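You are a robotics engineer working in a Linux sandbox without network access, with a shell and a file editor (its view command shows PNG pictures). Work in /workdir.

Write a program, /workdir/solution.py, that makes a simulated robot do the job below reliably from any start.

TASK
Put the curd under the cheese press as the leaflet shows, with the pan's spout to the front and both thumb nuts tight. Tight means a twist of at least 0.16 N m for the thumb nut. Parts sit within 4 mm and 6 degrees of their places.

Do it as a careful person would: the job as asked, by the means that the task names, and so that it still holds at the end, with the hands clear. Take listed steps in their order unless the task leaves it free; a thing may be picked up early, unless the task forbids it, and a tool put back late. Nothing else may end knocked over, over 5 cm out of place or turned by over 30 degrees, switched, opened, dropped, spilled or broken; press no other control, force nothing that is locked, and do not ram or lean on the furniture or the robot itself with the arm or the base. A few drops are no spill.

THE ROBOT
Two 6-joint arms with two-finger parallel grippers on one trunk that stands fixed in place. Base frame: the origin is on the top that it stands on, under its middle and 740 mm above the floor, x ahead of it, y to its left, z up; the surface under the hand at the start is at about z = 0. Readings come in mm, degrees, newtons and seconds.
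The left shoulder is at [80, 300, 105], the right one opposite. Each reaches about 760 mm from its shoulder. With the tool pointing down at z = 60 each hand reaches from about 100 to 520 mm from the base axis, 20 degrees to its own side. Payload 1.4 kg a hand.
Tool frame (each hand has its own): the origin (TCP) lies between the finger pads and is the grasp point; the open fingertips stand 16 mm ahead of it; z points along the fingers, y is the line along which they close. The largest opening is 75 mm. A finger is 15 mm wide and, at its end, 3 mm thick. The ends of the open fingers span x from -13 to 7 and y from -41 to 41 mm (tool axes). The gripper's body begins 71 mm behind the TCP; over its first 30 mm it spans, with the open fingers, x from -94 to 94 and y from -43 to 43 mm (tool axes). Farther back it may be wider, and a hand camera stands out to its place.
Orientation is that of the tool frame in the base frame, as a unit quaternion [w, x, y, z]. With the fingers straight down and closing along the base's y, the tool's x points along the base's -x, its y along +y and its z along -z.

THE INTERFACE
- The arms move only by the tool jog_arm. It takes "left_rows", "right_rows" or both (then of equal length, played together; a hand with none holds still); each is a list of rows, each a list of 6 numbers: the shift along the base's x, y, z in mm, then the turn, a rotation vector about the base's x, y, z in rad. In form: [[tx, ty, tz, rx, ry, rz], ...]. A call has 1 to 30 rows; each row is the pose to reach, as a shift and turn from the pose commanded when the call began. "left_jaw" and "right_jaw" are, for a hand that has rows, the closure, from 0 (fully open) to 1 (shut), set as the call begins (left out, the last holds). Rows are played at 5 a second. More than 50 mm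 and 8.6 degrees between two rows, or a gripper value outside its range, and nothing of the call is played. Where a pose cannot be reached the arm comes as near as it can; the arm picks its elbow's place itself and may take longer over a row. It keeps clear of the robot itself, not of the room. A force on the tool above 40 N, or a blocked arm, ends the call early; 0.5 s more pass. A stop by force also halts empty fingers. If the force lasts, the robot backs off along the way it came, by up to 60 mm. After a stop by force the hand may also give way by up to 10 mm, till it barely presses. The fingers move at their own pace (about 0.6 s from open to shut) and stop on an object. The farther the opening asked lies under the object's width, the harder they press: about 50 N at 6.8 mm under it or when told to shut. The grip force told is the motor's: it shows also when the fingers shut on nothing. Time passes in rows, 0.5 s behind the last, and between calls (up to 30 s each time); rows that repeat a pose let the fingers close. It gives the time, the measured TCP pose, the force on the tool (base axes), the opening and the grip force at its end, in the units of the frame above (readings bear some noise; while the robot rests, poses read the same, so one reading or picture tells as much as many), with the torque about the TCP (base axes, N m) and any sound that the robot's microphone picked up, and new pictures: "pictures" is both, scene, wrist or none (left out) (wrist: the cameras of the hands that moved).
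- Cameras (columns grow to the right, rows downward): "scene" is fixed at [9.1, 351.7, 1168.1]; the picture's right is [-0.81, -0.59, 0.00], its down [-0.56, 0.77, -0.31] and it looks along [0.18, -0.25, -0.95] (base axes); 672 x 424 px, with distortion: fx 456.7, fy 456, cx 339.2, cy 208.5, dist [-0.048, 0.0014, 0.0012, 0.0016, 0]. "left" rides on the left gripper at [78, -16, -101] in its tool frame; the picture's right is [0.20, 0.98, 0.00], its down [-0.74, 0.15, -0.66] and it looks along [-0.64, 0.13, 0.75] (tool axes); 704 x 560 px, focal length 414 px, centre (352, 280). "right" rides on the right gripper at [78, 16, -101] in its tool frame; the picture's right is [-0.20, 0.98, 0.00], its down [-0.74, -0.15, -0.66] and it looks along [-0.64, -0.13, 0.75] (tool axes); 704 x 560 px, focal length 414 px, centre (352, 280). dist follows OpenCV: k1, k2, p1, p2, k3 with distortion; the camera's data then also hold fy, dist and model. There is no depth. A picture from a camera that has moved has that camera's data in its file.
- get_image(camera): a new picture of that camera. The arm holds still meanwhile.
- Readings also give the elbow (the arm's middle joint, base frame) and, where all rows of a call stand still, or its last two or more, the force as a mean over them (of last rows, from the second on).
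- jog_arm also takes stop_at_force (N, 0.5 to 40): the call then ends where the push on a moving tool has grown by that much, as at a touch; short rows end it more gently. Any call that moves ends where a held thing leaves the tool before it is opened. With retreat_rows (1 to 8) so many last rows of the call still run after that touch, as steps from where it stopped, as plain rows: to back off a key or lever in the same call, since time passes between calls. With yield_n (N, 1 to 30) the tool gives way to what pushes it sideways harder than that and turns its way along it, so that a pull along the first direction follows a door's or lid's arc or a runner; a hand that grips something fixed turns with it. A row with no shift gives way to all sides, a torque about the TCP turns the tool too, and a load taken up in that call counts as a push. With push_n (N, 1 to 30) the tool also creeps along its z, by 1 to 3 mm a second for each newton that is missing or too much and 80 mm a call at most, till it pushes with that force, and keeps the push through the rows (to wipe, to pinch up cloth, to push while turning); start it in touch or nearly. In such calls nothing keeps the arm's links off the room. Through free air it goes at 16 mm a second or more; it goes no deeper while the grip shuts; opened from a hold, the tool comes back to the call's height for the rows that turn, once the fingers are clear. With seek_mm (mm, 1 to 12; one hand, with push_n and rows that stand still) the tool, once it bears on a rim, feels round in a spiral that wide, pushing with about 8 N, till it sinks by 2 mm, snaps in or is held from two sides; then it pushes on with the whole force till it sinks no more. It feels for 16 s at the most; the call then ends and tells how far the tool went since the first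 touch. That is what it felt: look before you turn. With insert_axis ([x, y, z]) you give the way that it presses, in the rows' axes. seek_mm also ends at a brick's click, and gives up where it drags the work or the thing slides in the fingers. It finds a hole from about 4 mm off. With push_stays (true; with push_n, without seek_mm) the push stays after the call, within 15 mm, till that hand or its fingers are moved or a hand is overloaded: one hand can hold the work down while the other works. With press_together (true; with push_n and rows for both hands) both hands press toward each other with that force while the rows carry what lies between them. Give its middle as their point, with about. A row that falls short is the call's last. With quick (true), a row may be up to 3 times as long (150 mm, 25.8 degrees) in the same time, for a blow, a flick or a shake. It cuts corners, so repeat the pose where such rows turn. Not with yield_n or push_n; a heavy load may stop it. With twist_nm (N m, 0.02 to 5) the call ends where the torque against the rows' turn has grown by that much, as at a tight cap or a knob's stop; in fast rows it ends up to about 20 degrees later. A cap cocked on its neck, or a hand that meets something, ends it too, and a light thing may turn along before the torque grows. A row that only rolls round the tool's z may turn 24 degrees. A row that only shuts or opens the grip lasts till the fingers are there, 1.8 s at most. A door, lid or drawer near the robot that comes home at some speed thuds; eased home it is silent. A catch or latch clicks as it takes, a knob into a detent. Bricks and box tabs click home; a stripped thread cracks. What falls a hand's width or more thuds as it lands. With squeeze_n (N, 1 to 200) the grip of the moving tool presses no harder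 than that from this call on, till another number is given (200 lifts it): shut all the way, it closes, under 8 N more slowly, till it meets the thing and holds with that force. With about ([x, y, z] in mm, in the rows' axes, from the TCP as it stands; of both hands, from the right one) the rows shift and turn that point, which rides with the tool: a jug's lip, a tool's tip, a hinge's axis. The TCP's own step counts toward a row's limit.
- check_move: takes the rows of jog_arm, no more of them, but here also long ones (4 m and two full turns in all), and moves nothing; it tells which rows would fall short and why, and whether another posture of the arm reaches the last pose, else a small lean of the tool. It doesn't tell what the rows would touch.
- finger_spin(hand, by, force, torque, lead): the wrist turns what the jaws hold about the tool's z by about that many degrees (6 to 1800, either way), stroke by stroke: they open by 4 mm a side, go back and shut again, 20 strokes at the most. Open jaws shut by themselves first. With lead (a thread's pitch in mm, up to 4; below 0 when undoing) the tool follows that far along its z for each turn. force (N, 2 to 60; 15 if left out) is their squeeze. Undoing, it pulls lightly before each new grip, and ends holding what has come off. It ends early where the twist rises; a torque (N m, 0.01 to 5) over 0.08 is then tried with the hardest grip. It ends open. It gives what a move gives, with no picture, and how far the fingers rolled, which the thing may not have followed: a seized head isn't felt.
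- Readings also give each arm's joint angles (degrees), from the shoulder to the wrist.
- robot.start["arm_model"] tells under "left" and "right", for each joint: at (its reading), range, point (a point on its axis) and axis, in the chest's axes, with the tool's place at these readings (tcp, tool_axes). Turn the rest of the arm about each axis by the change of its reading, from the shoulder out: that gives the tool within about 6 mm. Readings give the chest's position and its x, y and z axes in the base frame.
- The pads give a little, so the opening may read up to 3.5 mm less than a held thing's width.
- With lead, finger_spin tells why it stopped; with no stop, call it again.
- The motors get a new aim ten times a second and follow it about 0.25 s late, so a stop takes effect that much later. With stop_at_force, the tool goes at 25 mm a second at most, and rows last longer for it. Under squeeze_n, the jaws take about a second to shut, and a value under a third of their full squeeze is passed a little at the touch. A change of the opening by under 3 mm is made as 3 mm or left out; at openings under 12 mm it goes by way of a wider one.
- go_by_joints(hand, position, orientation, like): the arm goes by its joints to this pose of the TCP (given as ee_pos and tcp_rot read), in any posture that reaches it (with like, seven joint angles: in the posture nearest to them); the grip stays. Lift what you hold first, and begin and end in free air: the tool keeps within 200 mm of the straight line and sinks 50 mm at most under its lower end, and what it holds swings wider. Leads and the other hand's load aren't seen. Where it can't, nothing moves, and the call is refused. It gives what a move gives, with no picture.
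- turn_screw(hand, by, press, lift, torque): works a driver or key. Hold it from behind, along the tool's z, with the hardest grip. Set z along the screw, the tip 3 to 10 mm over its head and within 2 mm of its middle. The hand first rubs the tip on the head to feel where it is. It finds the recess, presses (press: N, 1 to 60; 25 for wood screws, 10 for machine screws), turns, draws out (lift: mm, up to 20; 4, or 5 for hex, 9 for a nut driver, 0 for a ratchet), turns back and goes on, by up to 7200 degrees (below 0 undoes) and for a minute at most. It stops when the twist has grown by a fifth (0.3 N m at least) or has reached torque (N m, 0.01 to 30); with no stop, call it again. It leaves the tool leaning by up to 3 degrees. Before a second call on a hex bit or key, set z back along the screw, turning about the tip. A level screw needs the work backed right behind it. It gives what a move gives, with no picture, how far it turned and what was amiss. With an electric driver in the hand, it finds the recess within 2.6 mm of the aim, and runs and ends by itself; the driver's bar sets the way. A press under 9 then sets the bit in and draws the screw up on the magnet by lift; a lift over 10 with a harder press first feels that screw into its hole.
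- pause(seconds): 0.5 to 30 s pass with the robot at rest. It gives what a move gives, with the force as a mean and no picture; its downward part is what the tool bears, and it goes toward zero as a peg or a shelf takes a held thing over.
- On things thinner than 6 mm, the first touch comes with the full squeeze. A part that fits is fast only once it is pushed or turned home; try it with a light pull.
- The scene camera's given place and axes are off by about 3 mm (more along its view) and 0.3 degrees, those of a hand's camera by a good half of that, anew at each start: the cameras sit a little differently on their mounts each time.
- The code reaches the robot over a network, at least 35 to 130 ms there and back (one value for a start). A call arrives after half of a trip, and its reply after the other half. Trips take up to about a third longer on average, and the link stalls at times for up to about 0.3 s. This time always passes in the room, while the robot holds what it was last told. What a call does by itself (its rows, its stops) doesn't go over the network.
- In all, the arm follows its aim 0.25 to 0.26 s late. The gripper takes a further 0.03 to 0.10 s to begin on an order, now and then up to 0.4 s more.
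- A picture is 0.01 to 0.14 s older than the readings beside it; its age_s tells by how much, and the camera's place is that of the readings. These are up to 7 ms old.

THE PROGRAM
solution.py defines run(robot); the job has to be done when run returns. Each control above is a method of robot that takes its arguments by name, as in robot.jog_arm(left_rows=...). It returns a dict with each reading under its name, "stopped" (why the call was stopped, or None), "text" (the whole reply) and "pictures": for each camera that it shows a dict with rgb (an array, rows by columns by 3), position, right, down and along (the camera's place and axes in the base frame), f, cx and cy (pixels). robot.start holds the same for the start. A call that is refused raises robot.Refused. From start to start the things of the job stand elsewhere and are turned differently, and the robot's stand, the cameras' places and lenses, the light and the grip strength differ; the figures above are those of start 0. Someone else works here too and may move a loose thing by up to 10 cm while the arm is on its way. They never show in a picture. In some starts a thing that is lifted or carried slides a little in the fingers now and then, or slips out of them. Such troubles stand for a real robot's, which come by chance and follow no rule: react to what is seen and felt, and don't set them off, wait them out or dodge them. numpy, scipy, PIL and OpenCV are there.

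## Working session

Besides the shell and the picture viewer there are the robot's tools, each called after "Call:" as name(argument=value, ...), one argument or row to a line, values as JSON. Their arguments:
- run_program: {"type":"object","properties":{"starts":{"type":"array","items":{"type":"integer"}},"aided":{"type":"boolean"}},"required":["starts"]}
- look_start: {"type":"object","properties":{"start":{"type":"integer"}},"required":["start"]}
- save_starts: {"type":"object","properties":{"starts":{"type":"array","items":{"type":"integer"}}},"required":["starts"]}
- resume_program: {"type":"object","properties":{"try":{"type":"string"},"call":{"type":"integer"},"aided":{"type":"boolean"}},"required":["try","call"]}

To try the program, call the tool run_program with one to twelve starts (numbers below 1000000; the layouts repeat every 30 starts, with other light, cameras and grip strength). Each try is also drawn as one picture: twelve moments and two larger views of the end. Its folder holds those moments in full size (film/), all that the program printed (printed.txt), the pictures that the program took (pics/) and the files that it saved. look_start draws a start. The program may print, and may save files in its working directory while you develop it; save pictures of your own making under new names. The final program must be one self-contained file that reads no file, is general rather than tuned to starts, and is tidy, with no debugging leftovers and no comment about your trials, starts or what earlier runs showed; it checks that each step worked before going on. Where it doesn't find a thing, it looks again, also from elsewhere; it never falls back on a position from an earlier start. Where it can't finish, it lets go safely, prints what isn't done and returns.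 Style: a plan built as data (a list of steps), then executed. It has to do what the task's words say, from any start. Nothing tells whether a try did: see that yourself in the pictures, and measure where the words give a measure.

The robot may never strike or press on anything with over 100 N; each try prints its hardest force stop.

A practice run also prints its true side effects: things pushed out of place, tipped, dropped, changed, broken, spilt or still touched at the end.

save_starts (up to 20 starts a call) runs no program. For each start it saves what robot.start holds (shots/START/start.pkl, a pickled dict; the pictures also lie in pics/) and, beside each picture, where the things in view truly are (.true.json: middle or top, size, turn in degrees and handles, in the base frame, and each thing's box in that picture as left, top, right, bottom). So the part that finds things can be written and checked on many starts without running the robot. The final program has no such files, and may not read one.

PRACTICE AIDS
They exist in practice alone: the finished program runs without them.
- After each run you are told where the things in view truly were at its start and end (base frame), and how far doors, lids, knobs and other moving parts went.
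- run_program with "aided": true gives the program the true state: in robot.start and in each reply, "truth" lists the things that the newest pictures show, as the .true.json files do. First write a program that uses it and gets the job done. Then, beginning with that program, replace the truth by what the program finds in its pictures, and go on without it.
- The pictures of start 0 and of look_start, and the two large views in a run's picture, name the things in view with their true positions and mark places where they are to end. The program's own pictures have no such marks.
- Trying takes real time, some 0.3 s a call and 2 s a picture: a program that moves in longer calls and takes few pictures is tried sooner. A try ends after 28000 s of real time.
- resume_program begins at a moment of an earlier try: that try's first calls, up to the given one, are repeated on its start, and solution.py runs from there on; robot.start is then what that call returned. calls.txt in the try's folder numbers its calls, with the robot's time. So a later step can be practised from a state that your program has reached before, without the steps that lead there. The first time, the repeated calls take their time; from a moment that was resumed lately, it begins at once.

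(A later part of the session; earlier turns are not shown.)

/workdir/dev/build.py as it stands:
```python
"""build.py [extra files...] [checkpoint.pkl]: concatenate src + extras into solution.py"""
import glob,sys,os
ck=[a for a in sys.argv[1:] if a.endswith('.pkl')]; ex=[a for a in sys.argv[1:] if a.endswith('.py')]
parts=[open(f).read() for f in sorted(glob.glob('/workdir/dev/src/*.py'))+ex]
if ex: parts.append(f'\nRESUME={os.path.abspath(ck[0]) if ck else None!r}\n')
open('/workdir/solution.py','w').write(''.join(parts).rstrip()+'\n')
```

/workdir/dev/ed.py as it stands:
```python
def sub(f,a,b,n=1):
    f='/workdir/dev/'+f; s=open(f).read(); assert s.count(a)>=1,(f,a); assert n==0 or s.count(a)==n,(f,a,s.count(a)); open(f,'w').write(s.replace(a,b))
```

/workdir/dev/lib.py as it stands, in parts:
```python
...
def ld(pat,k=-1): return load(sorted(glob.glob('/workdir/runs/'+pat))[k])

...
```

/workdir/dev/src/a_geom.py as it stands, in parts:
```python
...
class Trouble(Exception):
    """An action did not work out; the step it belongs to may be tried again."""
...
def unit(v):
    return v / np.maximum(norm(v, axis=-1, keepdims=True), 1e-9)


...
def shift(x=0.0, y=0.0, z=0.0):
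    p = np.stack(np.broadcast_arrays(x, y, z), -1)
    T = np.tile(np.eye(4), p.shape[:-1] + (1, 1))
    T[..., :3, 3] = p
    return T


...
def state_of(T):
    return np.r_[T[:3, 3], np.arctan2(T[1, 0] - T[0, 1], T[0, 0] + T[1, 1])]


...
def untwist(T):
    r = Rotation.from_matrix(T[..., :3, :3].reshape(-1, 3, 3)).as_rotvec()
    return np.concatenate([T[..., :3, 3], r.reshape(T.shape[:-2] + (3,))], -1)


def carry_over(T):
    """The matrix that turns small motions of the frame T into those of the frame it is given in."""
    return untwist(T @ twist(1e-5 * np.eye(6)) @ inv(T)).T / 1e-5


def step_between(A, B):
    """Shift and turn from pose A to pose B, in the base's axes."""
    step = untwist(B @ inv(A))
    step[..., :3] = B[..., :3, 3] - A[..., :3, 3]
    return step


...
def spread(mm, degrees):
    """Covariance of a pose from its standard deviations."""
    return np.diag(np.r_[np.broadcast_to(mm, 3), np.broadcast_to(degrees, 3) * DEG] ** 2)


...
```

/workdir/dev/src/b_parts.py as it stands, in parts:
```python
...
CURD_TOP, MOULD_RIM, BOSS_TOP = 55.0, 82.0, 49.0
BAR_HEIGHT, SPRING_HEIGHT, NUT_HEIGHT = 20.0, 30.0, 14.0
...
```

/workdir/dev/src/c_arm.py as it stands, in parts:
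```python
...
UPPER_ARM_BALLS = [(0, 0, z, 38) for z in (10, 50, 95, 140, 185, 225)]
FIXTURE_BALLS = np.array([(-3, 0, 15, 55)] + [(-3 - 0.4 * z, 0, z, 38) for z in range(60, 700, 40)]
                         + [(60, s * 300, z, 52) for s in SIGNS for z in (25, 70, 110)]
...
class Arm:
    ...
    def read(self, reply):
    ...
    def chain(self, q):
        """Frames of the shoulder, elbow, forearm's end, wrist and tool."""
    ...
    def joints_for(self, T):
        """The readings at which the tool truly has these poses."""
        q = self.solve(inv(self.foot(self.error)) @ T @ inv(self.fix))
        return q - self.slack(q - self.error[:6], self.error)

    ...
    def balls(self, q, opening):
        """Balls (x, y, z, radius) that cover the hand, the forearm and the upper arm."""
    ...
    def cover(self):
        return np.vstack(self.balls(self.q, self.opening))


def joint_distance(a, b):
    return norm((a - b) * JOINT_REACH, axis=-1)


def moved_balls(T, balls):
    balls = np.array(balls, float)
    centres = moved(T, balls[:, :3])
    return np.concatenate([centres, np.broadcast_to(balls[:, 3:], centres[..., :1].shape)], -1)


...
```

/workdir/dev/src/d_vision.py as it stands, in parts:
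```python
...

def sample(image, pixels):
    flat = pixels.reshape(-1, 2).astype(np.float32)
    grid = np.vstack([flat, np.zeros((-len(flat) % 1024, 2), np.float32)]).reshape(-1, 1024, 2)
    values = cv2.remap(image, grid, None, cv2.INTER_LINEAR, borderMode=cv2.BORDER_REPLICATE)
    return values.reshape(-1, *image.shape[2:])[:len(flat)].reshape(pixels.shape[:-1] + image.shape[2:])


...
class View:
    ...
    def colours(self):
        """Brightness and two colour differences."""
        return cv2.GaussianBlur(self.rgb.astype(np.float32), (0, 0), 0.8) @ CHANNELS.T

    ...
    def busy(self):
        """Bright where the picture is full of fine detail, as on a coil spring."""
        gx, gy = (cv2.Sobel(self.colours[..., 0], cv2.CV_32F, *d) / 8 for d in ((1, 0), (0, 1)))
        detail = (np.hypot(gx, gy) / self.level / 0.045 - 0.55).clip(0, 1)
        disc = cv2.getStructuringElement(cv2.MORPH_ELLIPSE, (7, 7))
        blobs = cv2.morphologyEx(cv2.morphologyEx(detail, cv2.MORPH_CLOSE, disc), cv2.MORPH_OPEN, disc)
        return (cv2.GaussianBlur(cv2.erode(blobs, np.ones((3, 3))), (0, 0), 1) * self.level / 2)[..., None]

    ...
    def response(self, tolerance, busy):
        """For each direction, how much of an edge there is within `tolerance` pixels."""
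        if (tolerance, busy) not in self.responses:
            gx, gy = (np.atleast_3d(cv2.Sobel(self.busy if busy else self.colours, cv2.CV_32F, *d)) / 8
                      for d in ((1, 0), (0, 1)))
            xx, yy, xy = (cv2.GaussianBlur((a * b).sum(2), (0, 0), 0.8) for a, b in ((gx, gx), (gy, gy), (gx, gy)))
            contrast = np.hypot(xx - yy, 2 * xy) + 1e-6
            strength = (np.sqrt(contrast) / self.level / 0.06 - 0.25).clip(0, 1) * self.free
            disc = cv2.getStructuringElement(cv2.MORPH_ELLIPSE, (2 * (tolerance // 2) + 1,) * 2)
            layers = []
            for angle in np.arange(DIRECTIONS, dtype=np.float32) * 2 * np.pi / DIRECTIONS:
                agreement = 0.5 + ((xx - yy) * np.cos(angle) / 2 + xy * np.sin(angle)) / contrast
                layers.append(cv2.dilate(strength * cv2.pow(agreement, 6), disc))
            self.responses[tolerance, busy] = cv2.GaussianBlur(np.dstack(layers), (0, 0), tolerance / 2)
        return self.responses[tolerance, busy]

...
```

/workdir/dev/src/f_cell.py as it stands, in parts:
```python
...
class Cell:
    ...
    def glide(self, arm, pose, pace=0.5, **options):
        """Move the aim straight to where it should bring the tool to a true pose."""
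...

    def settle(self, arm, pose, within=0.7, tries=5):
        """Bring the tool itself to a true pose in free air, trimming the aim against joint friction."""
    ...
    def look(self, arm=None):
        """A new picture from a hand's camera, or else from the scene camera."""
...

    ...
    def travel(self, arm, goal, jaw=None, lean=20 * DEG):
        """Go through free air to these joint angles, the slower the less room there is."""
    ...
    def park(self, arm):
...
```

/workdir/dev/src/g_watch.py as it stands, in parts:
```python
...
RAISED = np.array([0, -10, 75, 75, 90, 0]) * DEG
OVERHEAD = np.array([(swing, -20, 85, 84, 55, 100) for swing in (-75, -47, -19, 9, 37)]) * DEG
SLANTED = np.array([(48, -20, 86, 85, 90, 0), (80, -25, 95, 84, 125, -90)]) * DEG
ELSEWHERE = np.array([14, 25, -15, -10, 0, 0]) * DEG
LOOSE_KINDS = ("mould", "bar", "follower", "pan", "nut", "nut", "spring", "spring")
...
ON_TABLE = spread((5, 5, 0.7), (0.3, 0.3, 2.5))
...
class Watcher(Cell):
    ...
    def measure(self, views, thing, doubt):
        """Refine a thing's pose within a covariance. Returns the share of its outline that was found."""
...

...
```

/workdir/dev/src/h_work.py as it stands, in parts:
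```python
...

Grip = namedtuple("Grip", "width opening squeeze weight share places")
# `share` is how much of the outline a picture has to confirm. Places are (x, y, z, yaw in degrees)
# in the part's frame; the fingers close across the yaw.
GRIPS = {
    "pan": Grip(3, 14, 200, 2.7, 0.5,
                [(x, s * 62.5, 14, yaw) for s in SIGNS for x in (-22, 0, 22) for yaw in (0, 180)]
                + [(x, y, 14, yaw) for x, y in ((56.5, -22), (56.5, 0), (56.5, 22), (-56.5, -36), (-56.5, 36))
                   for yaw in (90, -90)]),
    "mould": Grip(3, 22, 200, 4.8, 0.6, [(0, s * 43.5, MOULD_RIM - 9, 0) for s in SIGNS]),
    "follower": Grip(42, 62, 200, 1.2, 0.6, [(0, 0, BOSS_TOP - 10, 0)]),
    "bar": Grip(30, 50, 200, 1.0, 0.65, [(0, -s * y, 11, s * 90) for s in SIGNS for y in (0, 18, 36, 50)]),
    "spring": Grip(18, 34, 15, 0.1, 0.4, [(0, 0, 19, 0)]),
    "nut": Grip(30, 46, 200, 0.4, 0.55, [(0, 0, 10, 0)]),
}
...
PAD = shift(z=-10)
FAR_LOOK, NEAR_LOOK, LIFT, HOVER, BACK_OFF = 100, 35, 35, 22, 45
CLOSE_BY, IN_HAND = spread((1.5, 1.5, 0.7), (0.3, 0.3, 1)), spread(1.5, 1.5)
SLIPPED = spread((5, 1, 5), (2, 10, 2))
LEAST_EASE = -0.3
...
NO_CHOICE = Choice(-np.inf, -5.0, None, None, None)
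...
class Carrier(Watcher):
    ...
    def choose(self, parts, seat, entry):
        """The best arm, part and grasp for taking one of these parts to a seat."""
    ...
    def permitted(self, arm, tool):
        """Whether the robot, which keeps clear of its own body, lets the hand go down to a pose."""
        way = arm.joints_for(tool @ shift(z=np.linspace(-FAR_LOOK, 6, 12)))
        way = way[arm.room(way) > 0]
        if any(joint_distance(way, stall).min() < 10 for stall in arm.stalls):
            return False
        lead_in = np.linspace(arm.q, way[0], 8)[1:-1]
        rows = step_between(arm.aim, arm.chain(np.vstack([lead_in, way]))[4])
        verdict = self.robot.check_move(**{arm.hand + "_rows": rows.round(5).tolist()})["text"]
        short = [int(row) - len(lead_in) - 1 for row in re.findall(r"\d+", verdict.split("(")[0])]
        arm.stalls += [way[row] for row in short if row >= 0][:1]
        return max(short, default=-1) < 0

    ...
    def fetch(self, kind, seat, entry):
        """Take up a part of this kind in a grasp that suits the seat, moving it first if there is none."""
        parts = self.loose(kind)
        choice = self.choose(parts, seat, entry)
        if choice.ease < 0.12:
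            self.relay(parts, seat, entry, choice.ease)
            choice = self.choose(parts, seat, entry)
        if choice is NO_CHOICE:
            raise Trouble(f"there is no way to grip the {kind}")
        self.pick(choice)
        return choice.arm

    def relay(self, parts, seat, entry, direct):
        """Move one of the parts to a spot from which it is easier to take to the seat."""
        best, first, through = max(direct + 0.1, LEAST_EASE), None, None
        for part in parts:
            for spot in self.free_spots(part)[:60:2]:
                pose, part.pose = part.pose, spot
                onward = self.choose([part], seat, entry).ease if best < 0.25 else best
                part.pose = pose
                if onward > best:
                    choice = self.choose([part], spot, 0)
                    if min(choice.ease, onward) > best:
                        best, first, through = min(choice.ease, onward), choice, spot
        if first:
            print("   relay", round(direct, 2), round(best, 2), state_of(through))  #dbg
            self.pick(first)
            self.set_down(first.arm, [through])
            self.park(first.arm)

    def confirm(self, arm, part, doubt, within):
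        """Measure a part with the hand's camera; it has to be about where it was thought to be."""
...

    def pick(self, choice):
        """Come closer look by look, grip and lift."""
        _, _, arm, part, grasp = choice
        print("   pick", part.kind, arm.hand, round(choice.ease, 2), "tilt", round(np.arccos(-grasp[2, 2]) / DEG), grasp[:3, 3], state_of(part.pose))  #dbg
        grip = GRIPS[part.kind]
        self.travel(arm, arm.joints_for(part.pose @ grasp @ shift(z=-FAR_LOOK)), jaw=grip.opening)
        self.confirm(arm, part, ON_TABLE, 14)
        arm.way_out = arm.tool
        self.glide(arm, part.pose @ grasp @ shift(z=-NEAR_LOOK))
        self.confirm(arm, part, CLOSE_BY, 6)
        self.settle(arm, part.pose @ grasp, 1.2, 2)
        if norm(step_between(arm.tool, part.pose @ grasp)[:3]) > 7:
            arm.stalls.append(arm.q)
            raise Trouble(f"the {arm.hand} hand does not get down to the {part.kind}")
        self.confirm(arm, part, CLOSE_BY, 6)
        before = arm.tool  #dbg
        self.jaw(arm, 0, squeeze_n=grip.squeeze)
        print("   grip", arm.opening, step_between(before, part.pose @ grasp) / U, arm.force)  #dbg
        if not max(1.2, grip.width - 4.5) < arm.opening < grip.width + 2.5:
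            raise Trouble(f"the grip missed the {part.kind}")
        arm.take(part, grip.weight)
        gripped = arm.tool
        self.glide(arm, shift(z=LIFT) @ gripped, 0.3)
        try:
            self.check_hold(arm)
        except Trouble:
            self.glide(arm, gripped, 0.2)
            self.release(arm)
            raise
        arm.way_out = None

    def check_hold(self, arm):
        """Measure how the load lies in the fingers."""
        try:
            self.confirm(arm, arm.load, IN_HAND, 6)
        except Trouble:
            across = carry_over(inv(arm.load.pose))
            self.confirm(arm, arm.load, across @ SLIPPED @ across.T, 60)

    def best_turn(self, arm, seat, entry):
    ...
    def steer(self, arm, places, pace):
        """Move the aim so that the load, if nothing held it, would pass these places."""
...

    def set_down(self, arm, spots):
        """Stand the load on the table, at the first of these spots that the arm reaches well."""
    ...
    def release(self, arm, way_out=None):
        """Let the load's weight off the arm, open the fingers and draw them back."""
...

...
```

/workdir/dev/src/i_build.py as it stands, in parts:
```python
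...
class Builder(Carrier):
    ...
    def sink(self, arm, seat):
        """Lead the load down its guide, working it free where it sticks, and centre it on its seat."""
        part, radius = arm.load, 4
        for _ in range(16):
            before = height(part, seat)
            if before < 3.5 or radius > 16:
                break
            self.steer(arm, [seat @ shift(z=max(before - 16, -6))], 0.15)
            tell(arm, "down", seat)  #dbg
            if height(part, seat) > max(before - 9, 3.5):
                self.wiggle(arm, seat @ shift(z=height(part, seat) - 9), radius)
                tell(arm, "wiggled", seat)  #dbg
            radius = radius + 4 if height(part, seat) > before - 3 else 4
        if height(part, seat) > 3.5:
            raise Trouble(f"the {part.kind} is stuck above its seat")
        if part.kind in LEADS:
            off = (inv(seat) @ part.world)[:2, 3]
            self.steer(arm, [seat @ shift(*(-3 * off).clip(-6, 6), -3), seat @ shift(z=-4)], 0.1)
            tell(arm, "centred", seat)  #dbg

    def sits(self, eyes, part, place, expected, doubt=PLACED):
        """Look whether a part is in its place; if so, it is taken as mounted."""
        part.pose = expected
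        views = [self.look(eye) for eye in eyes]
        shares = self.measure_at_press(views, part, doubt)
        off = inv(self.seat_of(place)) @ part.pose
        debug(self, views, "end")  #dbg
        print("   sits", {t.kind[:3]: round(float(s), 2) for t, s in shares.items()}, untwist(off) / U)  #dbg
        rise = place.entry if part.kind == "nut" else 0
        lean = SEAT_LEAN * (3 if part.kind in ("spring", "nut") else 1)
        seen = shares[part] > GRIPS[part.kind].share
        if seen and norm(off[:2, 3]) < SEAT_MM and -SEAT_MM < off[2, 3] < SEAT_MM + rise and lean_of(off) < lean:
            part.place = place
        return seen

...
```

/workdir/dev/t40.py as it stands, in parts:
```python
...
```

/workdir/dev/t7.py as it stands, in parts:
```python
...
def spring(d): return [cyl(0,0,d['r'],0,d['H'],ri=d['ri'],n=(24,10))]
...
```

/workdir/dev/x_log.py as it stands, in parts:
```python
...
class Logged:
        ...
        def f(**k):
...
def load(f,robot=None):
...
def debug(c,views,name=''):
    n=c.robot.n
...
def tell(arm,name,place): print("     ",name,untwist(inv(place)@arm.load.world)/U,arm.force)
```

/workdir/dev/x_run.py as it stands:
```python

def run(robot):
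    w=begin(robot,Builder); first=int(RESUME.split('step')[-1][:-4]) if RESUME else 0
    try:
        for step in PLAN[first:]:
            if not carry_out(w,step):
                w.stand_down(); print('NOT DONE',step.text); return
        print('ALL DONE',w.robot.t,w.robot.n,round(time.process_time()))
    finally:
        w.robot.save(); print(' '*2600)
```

View /workdir/dev/v.png

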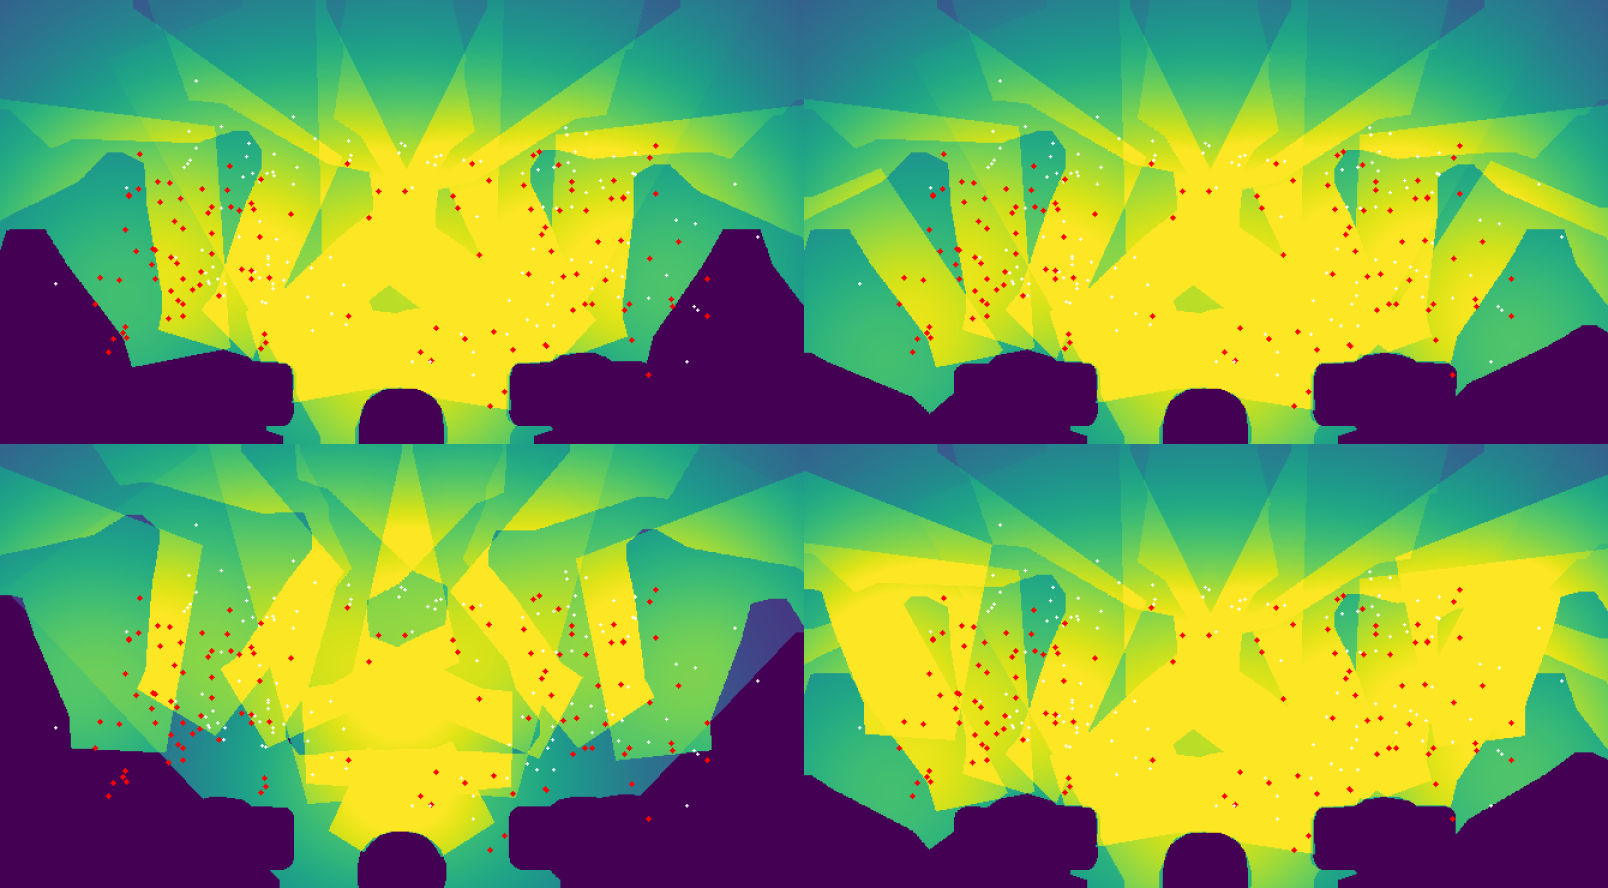

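```bash
cd /workdir/dev; cat ed.py; cp -r src src_c5; python - <<'E'
from ed import sub
sub('d_vision', '''        """Bright where the picture is full of fine detail, as on a coil spring."""
        gx, gy = (cv2.Sobel(self.colours[..., 0], cv2.CV_32F, *d) / 8 for d in ((1, 0), (0, 1)))
        detail = (np.hypot(gx, gy) / self.level / 0.045 - 0.55).clip(0, 1)
        disc = cv2.getStructuringElement(cv2.MORPH_ELLIPSE, (7, 7))
        blobs = cv2.morphologyEx(cv2.morphologyEx(detail, cv2.MORPH_CLOSE, disc), cv2.MORPH_OPEN, disc)
''','''        """Bright where the picture is grey and full of fine detail, as on a coil spring."""
        brightness = self.colours[..., 0] + 15
        tint = cv2.GaussianBlur(norm(self.colours[..., 1:], axis=2) / brightness, (0, 0), 1.5)
        gx, gy = (cv2.Sobel(np.log(brightness), cv2.CV_32F, *d) / 8 for d in ((1, 0), (0, 1)))
        detail = (np.hypot(gx, gy) / 0.055 - 0.36).clip(0, 1) / (1 + (tint / 0.43) ** 4)
        blobs = cv2.morphologyEx(cv2.morphologyEx(detail, cv2.MORPH_CLOSE, disc(5)), cv2.MORPH_OPEN, disc(11))
''')
sub('d_vision','''            disc = cv2.getStructuringElement(cv2.MORPH_ELLIPSE, (2 * (tolerance // 2) + 1,) * 2)
''','')
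sub('d_vision','cv2.pow(agreement, 6), disc))','cv2.pow(agreement, 6), disc(tolerance + 1)))')
sub('d_vision','''def sample(image''','''def disc(size):
    return cv2.getStructuringElement(cv2.MORPH_ELLIPSE, (size, size))


def sample(image''')
sub('c_arm','''        return np.vstack(self.balls(self.q, self.opening))''','''        return np.vstack(self.balls(self.q, self.opening) + [moved_balls(self.root, COLUMN_BALLS)])''')
sub('c_arm','''FIXTURE_BALLS =''','''COLUMN_BALLS = [(0, 0, z, 56) for z in (-80, -35, 5)]
FIXTURE_BALLS =''')
sub('g_watch','(-75, -47, -19, 9, 37)','(-105, -77, -49, -20, 8, 37)')
sub('g_watch','[14, 25, -15, -10, 0, 0]','[-14, 25, -15, -10, 0, 0]')
sub('h_work','''        if any(joint_distance(way, stall).min() < 10 for stall in arm.stalls):
            return False
        lead_in = np.linspace(arm.q, way[0], 8)[1:-1]
        rows = step_between(arm.aim, arm.chain(np.vstack([lead_in, way]))[4])
''','''        if any(joint_distance(way, stall).min() < radius for stall, radius in arm.stalls):
            return False
        lead_in = np.linspace(arm.q, way[0], 8)[1:-1]
        rows = step_between(arm.aim, arm.chain(np.vstack([lead_in, way]))[4])
        for before, row in zip(rows, rows[1:]):
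            if norm(row[3:] - before[3:]) > np.pi:
                row[3:] -= 2 * np.pi * unit(row[3:])
''')
sub('h_work','arm.stalls += [way[row] for row','arm.stalls += [(way[row], 8) for row')
sub('h_work','arm.stalls.append(arm.q)','arm.stalls.append((arm.q, 40))')
sub('h_work','''        choice = self.choose(parts, seat, entry)
        if choice.ease < 0.12:
            self.relay(parts, seat, entry, choice.ease)
            choice = self.choose(parts, seat, entry)
        if choice is NO_CHOICE:
            raise Trouble(f"there is no way to grip the {kind}")
        self.pick(choice)
        return choice.arm

    def relay(self, parts, seat, entry, direct):
        """Move one of the parts to a spot from which it is easier to take to the seat."""
''','''        for _ in range(6):
            choice, stop = self.choose(parts, seat, entry), None
            if choice.ease < 0.12:
                choice, stop = self.relay(parts, seat, entry, choice)
            if choice is NO_CHOICE:
                break
            if self.approach(choice):
                self.pick(choice)
                if stop is None:
                    return choice.arm
                self.set_down(choice.arm, [stop])
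            self.park(choice.arm)
        raise Trouble(f"there is no way to grip the {kind}")

    def relay(self, parts, seat, entry, direct):
        """A choice that moves a part to a spot from which it is easier to take to the seat, and that spot."""
''')
sub('h_work','max(direct + 0.1, LEAST_EASE), None, None','max(direct.ease + 0.1, LEAST_EASE), direct, None')
sub('h_work','''        if first:
            print("   relay", round(direct, 2), round(best, 2), state_of(through))  #dbg
            self.pick(first)
            self.set_down(first.arm, [through])
            self.park(first.arm)
''','''        if through is not None: print("   relay", round(direct.ease, 2), round(best, 2), state_of(through))  #dbg
        return first, through
''')
sub('h_work','''    def pick(self, choice):
        """Come closer look by look, grip and lift."""
        _, _, arm, part, grasp = choice
''','''    def approach(self, choice):
        """Bring the open hand over a part and look. Returns whether the hand may go on down."""
        _, _, arm, part, grasp = choice
''')
sub('h_work','''        grip = GRIPS[part.kind]
        self.travel(arm, arm.joints_for(part.pose @ grasp @ shift(z=-FAR_LOOK)), jaw=grip.opening)
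        self.confirm(arm, part, ON_TABLE, 14)
        arm.way_out = arm.tool
''','''        self.travel(arm, arm.joints_for(part.pose @ grasp @ shift(z=-FAR_LOOK)), jaw=GRIPS[part.kind].opening)
        self.confirm(arm, part, ON_TABLE, 14)
        return self.permitted(arm, part.pose @ grasp)

    def pick(self, choice):
        """Come closer look by look, grip and lift."""
        _, _, arm, part, grasp = choice
        grip, arm.way_out = GRIPS[part.kind], arm.tool
''')
sub('h_work','''        gripped = arm.tool
        self.glide(arm, shift(z=LIFT) @ gripped, 0.3)
        try:
            self.check_hold(arm)
        except Trouble:
            self.glide(arm, gripped, 0.2)
            self.release(arm)
            raise
        arm.way_out = None

    def check_hold(self, arm):
        """Measure how the load lies in the fingers."""
        try:
            self.confirm(arm, arm.load, IN_HAND, 6)
        except Trouble:
            across = carry_over(inv(arm.load.pose))
            self.confirm(arm, arm.load, across @ SLIPPED @ across.T, 60)
''','''        stood = part.world
        self.glide(arm, shift(z=LIFT) @ arm.tool, 0.3)
        try:
            self.check_hold(arm)
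        except Trouble:
            self.steer(arm, [shift(z=-4) @ stood], 0.2)
            self.release(arm)
            raise
        arm.way_out = None

    def measure_hold(self, arm):
        """Measure how the load lies in the fingers, where it may have slid. Returns whether it was made out."""
        part, views, fits = arm.load, [self.look(arm)], []
        expected = part.pose
        for doubt, favour in ((IN_HAND, 0.08), (SLID, 0)):
            part.pose = expected
            fits.append((self.measure(views, part, doubt) + favour, part.pose))
        share, part.pose = max(fits, key=lambda pair: pair[0])
        debug(self, views, "hold")  #dbg
        print("   hold", np.array([f[0] for f in fits]), untwist(inv(expected) @ part.pose) / U)  #dbg
        if share < GRIPS[part.kind].share:
            part.pose = expected
        return share >= GRIPS[part.kind].share

    def check_hold(self, arm):
        part, grip = arm.load, GRIPS[arm.load.kind]
        if not self.measure_hold(arm) or (inv(part.pose) @ inv(PAD))[2, 3] > grip.top:
            raise Trouble(f"the {part.kind} has slid in the fingers")
''')
sub('h_work','''        self.check_hold(arm)
        self.settle(arm, spot @ shift(z=8)''','''        self.measure_hold(arm)
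        self.settle(arm, spot @ shift(z=8)''')
sub('h_work','SLIPPED = spread((5, 1, 5), (2, 10, 2))','SLID = spread((1.5, 1.5, 7), (3.5, 3.5, 1.5))')
sub('h_work','"width opening squeeze weight share places")','"width opening squeeze weight share top places")')
sub('h_work','''# `share` is how much of the outline a picture has to confirm. Places are (x, y, z, yaw in degrees)
# in the part's frame; the fingers close across the yaw.''','''# `share` is how much of the outline a picture has to confirm; above `top` the pads lose their hold.
# Places are (x, y, z, yaw in degrees) in the part's frame; the fingers close across the yaw.''')
sub('h_work','2.7, 0.5,','2.7, 0.5, 21,')
sub('h_work','4.8, 0.6,','4.8, 0.6, MOULD_RIM,')
sub('h_work','1.2, 0.6,','1.2, 0.6, BOSS_TOP,')
sub('h_work','1.0, 0.65, [','1.0, 0.65, BAR_HEIGHT,\n                [')
sub('h_work','0.1, 0.4, [(0, 0, 19, 0)]','0.1, 0.4, SPRING_HEIGHT, [(0, 0, 17, 0)]')
sub('h_work','0.4, 0.55,','0.4, 0.55, NUT_HEIGHT + 1,')
sub('i_build','''    def sits(self''','''    def check_threaded(self, arm, seat):
        """Push the load to all sides: the rod has to hold it."""
        reached = []
        for push in ((8, 0), (-8, 0), (0, 8), (0, -8), (0, 0)):
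            self.steer(arm, [seat @ shift(*push)], 0.15)
            reached.append((inv(seat) @ arm.load.world)[:2, 3])
        print("      play", np.ptp(reached, axis=0))  #dbg
        if np.ptp(reached, axis=0).max() > 10:
            raise Trouble(f"the {arm.load.kind} has missed its rod")

    def sits(self''')
sub('i_build','''            tell(arm, "centred", seat)  #dbg
''','''            tell(arm, "centred", seat)  #dbg
        elif part.kind == "spring":
            self.check_threaded(arm, seat)
''')
E
python build.py x_log.py x_run.py; cat plan.sh; time bash plan.sh 2>&1 | tail -40
```

```text
def sub(f,a,b,n=1):
    f='/workdir/dev/'+f; s=open(f).read(); assert s.count(a)>=1,(f,a); assert n==0 or s.count(a)==n,(f,a,s.count(a)); open(f,'w').write(s.replace(a,b))
(python t40.py $(seq 0 14) > /tmp/a.txt 2>&1 & python t40.py $(seq 15 29) > /tmp/b.txt 2>&1; wait); cat /tmp/a.txt /tmp/b.txt | grep -v "relay " | python3 -c "
import sys,re
for l in sys.stdin:
    p=l.strip().split(' | '); keep=[x for i,x in enumerate(p) if 'RELAY' in ''.join(p[i:i+2]) or 'there' in x or float((re.findall(r'-?\d\.\d\d',x)+[9])[0])<0.25]
    if keep: print(l.split()[0],keep)
"
4 ['bar l  0.17 25']
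5 ['bar l  0.66  0', 'RELAY']
6 ['bar l  0.46 -30', 'RELAY']
10 ['bar r  0.20 35', 'spr r  0.09  0', 'RELAY', 'spr r  0.23 25']
11 ['11 pan l  0.22 -10']
12 ['spr r  0.37  0', 'RELAY']
13 ['spr r  0.27  0', 'RELAY']
15 ['bar r  0.60 -10', 'RELAY']
24 ['spr r  1.00 10', 'RELAY']
29 ['bar l  0.60 -10', 'RELAY']Traceback (most recent call last):
  File "<stdin>", line 2, in <module>
  File "/workdir/dev/ed.py", line 2, in sub
    f='/workdir/dev/'+f; s=open(f).read(); assert s.count(a)>=1,(f,a); assert n==0 or s.count(a)==n,(f,a,s.count(a)); open(f,'w').write(s.replace(a,b))
                           ~~~~^^^
FileNotFoundError: [Errno 2] No such file or directory: '/workdir/dev/d_vision'

real	0m27.242s
user	0m46.963s
sys	0m1.172s
```

```bash
cd /workdir/dev; cat > ed.py <<'E'
def sub(f,a,b,n=1):
    f='/workdir/dev/'+(f if f.endswith('.py') else f'src/{f}.py'); s=open(f).read(); assert s.count(a)>=1,(f,a); assert n==0 or s.count(a)==n,(f,a,s.count(a)); open(f,'w').write(s.replace(a,b))
E
ls -t /tmp/bash_jobs.$UID/ | head -3; ls /tmp/bash_jobs.$UID/$(ls -t /tmp/bash_jobs.$UID/ | sed -n 2p); cat t40.py
```

```text
0f3e3ef50216
0f3e3ef50216
from t37 import *
def debug(*a): pass
for s in map(int,sys.argv[1:]):
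    w=world(s); out=[]; t0=time.time()
    def pick(c): w.c=c; out.append('%s %s %5.2f %2d'%(c.part.kind[:3],c.arm.hand[0],c.ease,round(np.arccos(-c.grasp[2,2])/DEG*np.sign(-c.grasp[2,0]))))
    def set_down(arm,spots): w.c.part.pose=spots[0]; out.append('RELAY')
    w.pick=pick; w.set_down=set_down; w.park=lambda a:None
    for step in PLAN[1:9]:
        p=step.arguments[0]
        if not [t for t in w.things if t.kind==p.kind and not t.place]: continue
        try: w.fetch(p.kind,w.seat_of(p)@shift(z=p.drop),p.entry-p.drop)
        except Trouble as t: out.append(str(t)); w.c=Choice(0,0,0,w.loose(p.kind)[0],0)
        w.c.part.pose=w.seat_of(p); w.c.part.place=p
    print(s,' | '.join(out),round(time.time()-t0),flush=True)
```

```bash
cd /workdir/dev; python - <<'E'
from ed import sub
sub('d_vision', '''        """Bright where the picture is full of fine detail, as on a coil spring."""
        gx, gy = (cv2.Sobel(self.colours[..., 0], cv2.CV_32F, *d) / 8 for d in ((1, 0), (0, 1)))
        detail = (np.hypot(gx, gy) / self.level / 0.045 - 0.55).clip(0, 1)
        disc = cv2.getStructuringElement(cv2.MORPH_ELLIPSE, (7, 7))
        blobs = cv2.morphologyEx(cv2.morphologyEx(detail, cv2.MORPH_CLOSE, disc), cv2.MORPH_OPEN, disc)
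''','''        """Bright where the picture is grey and full of fine detail, as on a coil spring."""
        brightness = self.colours[..., 0] + 15
        tint = cv2.GaussianBlur(norm(self.colours[..., 1:], axis=2) / brightness, (0, 0), 1.5)
        gx, gy = (cv2.Sobel(np.log(brightness), cv2.CV_32F, *d) / 8 for d in ((1, 0), (0, 1)))
        detail = (np.hypot(gx, gy) / 0.055 - 0.36).clip(0, 1) / (1 + (tint / 0.43) ** 4)
        blobs = cv2.morphologyEx(cv2.morphologyEx(detail, cv2.MORPH_CLOSE, disc(5)), cv2.MORPH_OPEN, disc(11))
''')
sub('d_vision','''            disc = cv2.getStructuringElement(cv2.MORPH_ELLIPSE, (2 * (tolerance // 2) + 1,) * 2)
''','')
sub('d_vision','cv2.pow(agreement, 6), disc))','cv2.pow(agreement, 6), disc(tolerance + 1)))')
sub('d_vision','''def sample(image''','''def disc(size):
    return cv2.getStructuringElement(cv2.MORPH_ELLIPSE, (size, size))


def sample(image''')
sub('c_arm','''        return np.vstack(self.balls(self.q, self.opening))''','''        return np.vstack(self.balls(self.q, self.opening) + [moved_balls(self.root, COLUMN_BALLS)])''')
sub('c_arm','''FIXTURE_BALLS =''','''COLUMN_BALLS = [(0, 0, z, 56) for z in (-80, -35, 5)]
FIXTURE_BALLS =''')
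sub('g_watch','(-75, -47, -19, 9, 37)','(-105, -77, -49, -20, 8, 37)')
sub('g_watch','[14, 25, -15, -10, 0, 0]','[-14, 25, -15, -10, 0, 0]')
sub('h_work','''        if any(joint_distance(way, stall).min() < 10 for stall in arm.stalls):
            return False
        lead_in = np.linspace(arm.q, way[0], 8)[1:-1]
        rows = step_between(arm.aim, arm.chain(np.vstack([lead_in, way]))[4])
''','''        if any(joint_distance(way, stall).min() < radius for stall, radius in arm.stalls):
            return False
        lead_in = np.linspace(arm.q, way[0], 8)[1:-1]
        rows = step_between(arm.aim, arm.chain(np.vstack([lead_in, way]))[4])
        for before, row in zip(rows, rows[1:]):
            if norm(row[3:] - before[3:]) > np.pi:
                row[3:] -= 2 * np.pi * unit(row[3:])
''')
sub('h_work','arm.stalls += [way[row] for row','arm.stalls += [(way[row], 8) for row')
sub('h_work','arm.stalls.append(arm.q)','arm.stalls.append((arm.q, 40))')
sub('h_work','''        choice = self.choose(parts, seat, entry)
        if choice.ease < 0.12:
            self.relay(parts, seat, entry, choice.ease)
            choice = self.choose(parts, seat, entry)
        if choice is NO_CHOICE:
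            raise Trouble(f"there is no way to grip the {kind}")
        self.pick(choice)
        return choice.arm

    def relay(self, parts, seat, entry, direct):
        """Move one of the parts to a spot from which it is easier to take to the seat."""
''','''        for _ in range(6):
            choice, stop = self.choose(parts, seat, entry), None
            if choice.ease < 0.12:
                choice, stop = self.relay(parts, seat, entry, choice)
            if choice is NO_CHOICE:
                break
            if self.approach(choice):
                self.pick(choice)
                if stop is None:
                    return choice.arm
                self.set_down(choice.arm, [stop])
            self.park(choice.arm)
        raise Trouble(f"there is no way to grip the {kind}")

    def relay(self, parts, seat, entry, direct):
        """A choice that moves a part to a spot from which it is easier to take to the seat, and that spot."""
''')
sub('h_work','max(direct + 0.1, LEAST_EASE), None, None','max(direct.ease + 0.1, LEAST_EASE), direct, None')
sub('h_work','''        if first:
            print("   relay", round(direct, 2), round(best, 2), state_of(through))  #dbg
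            self.pick(first)
            self.set_down(first.arm, [through])
            self.park(first.arm)
''','''        if through is not None: print("   relay", round(direct.ease, 2), round(best, 2), state_of(through))  #dbg
        return first, through
''')
sub('h_work','''    def pick(self, choice):
        """Come closer look by look, grip and lift."""
        _, _, arm, part, grasp = choice
''','''    def approach(self, choice):
        """Bring the open hand over a part and look. Returns whether the hand may go on down."""
        _, _, arm, part, grasp = choice
''')
sub('h_work','''        grip = GRIPS[part.kind]
        self.travel(arm, arm.joints_for(part.pose @ grasp @ shift(z=-FAR_LOOK)), jaw=grip.opening)
        self.confirm(arm, part, ON_TABLE, 14)
        arm.way_out = arm.tool
''','''        self.travel(arm, arm.joints_for(part.pose @ grasp @ shift(z=-FAR_LOOK)), jaw=GRIPS[part.kind].opening)
        self.confirm(arm, part, ON_TABLE, 14)
        return self.permitted(arm, part.pose @ grasp)

    def pick(self, choice):
        """Come closer look by look, grip and lift."""
        _, _, arm, part, grasp = choice
        grip, arm.way_out = GRIPS[part.kind], arm.tool
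''')
sub('h_work','''        gripped = arm.tool
        self.glide(arm, shift(z=LIFT) @ gripped, 0.3)
        try:
            self.check_hold(arm)
        except Trouble:
            self.glide(arm, gripped, 0.2)
            self.release(arm)
            raise
        arm.way_out = None

    def check_hold(self, arm):
        """Measure how the load lies in the fingers."""
        try:
            self.confirm(arm, arm.load, IN_HAND, 6)
        except Trouble:
            across = carry_over(inv(arm.load.pose))
            self.confirm(arm, arm.load, across @ SLIPPED @ across.T, 60)
''','''        stood = part.world
        self.glide(arm, shift(z=LIFT) @ arm.tool, 0.3)
        try:
            self.check_hold(arm)
        except Trouble:
            self.steer(arm, [shift(z=-4) @ stood], 0.2)
            self.release(arm)
            raise
        arm.way_out = None

    def measure_hold(self, arm):
        """Measure how the load lies in the fingers, where it may have slid. Returns whether it was made out."""
        part, views, fits = arm.load, [self.look(arm)], []
        expected = part.pose
        for doubt, favour in ((IN_HAND, 0.08), (SLID, 0)):
            part.pose = expected
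            fits.append((self.measure(views, part, doubt) + favour, part.pose))
        share, part.pose = max(fits, key=lambda pair: pair[0])
        debug(self, views, "hold")  #dbg
        print("   hold", np.array([f[0] for f in fits]), untwist(inv(expected) @ part.pose) / U)  #dbg
        if share < GRIPS[part.kind].share:
            part.pose = expected
        return share >= GRIPS[part.kind].share

    def check_hold(self, arm):
        part, grip = arm.load, GRIPS[arm.load.kind]
        if not self.measure_hold(arm) or (inv(part.pose) @ inv(PAD))[2, 3] > grip.top:
            raise Trouble(f"the {part.kind} has slid in the fingers")
''')
sub('h_work','''        self.check_hold(arm)
        self.settle(arm, spot @ shift(z=8)''','''        self.measure_hold(arm)
        self.settle(arm, spot @ shift(z=8)''')
sub('h_work','SLIPPED = spread((5, 1, 5), (2, 10, 2))','SLID = spread((1.5, 1.5, 7), (3.5, 3.5, 1.5))')
sub('h_work','"width opening squeeze weight share places")','"width opening squeeze weight share top places")')
sub('h_work','''# `share` is how much of the outline a picture has to confirm. Places are (x, y, z, yaw in degrees)
# in the part's frame; the fingers close across the yaw.''','''# `share` is how much of the outline a picture has to confirm; above `top` the pads lose their hold.
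# Places are (x, y, z, yaw in degrees) in the part's frame; the fingers close across the yaw.''')
sub('h_work','2.7, 0.5,','2.7, 0.5, 21,')
sub('h_work','4.8, 0.6,','4.8, 0.6, MOULD_RIM,')
sub('h_work','1.2, 0.6,','1.2, 0.6, BOSS_TOP,')
sub('h_work','1.0, 0.65, [','1.0, 0.65, BAR_HEIGHT,\n                [')
sub('h_work','0.1, 0.4, [(0, 0, 19, 0)]','0.1, 0.4, SPRING_HEIGHT, [(0, 0, 17, 0)]')
sub('h_work','0.4, 0.55,','0.4, 0.55, NUT_HEIGHT + 1,')
sub('i_build','''    def sits(self''','''    def check_threaded(self, arm, seat):
        """Push the load to all sides: the rod has to hold it."""
        reached = []
        for push in ((8, 0), (-8, 0), (0, 8), (0, -8), (0, 0)):
            self.steer(arm, [seat @ shift(*push)], 0.15)
            reached.append((inv(seat) @ arm.load.world)[:2, 3])
        print("      play", np.ptp(reached, axis=0))  #dbg
        if np.ptp(reached, axis=0).max() > 10:
            raise Trouble(f"the {arm.load.kind} has missed its rod")

    def sits(self''')
sub('i_build','''            tell(arm, "centred", seat)  #dbg
''','''            tell(arm, "centred", seat)  #dbg
        elif part.kind == "spring":
            self.check_threaded(arm, seat)
''')
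sub('t40.py','w.pick=pick;','w.pick=pick; w.approach=lambda c:True;')
E
python build.py x_log.py x_run.py; time bash plan.sh 2>&1 | tail -40
python - <<'E'
from lib import *
for f in ('032_start40/views0222*','032_start40/views0226*','032_start40/views0138*','027_start42/views0222*','027_start42/views0226*','027_start42/views0271*'):
    c,views=ld(f); arm=views[0].arm; c.look=lambda a:views[0]; debug=lambda *a:None; print(f,end=''); c.measure_hold(arm)
E
```

```text
1 ['spr r  0.16  0', 'RELAY']
4 ['bar l  0.17 25']
5 ['bar l  0.66  0', 'RELAY']
6 ['bar r  0.46 35', 'RELAY', 'nut l  0.31  0', 'RELAY']
10 ['bar r  0.20 35', 'spr r  0.05  0', 'RELAY']
11 ['11 pan l  0.22 -10', 'nut l  0.43  0', 'RELAY']
12 ['spr r  0.41  0', 'RELAY']
13 ['spr r  0.25  0', 'RELAY']
15 ['bar r  0.60 -10', 'RELAY']
24 ['spr r  1.00 10', 'RELAY']
29 ['bar l  0.60 -10', 'RELAY']
032_start40/views0222*
real	0m38.825s
user	0m57.707s
sys	0m1.513s
Traceback (most recent call last):
  File "<stdin>", line 3, in <module>
  File "/workdir/dev/src/h_work.py", line 192, in measure_hold
    debug(self, views, "hold")  #dbg
    ~~~~~^^^^^^^^^^^^^^^^^^^^^
  File "<string>", line 36, in debug
AttributeError: 'NoneType' object has no attribute 'n'
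```

```bash
cd /workdir/dev; cat > t61.py <<'E'
import lib; from lib import *
lib.debug=lambda *a:None
for f in ('032_start40/views0222*','032_start40/views0226*','032_start40/views0138*','027_start42/views0222*','027_start42/views0226*','027_start42/views0271*'):
    c,views=ld(f); arm=views[0].arm; c.look=lambda a:views[0]; print(f,end=''); c.measure_hold(arm)
E
python t61.py
```

```text
032_start40/views0222*   hold [0.61 0.78] [ -0.37   0.15 -11.97  -0.01  -0.26  -0.  ]
032_start40/views0226*   hold [0.44 0.68] [ -0.34   0.1  -12.65  -0.77   0.1   -0.  ]
032_start40/views0138*   hold [0.81 0.75] [ 0.09 -0.51 -0.82 -0.86 -0.17  0.  ]
027_start42/views0222*   hold [0.74 0.63] [-0.08  0.06  0.01  0.01  0.02 -0.  ]
027_start42/views0226*   hold [0.9  0.85] [ 0.15 -0.05 -0.11 -0.02 -0.    0.  ]
027_start42/views0271*   hold [0.93 0.85] [-0.04  0.06 -0.02  0.    0.01  0.  ]
```

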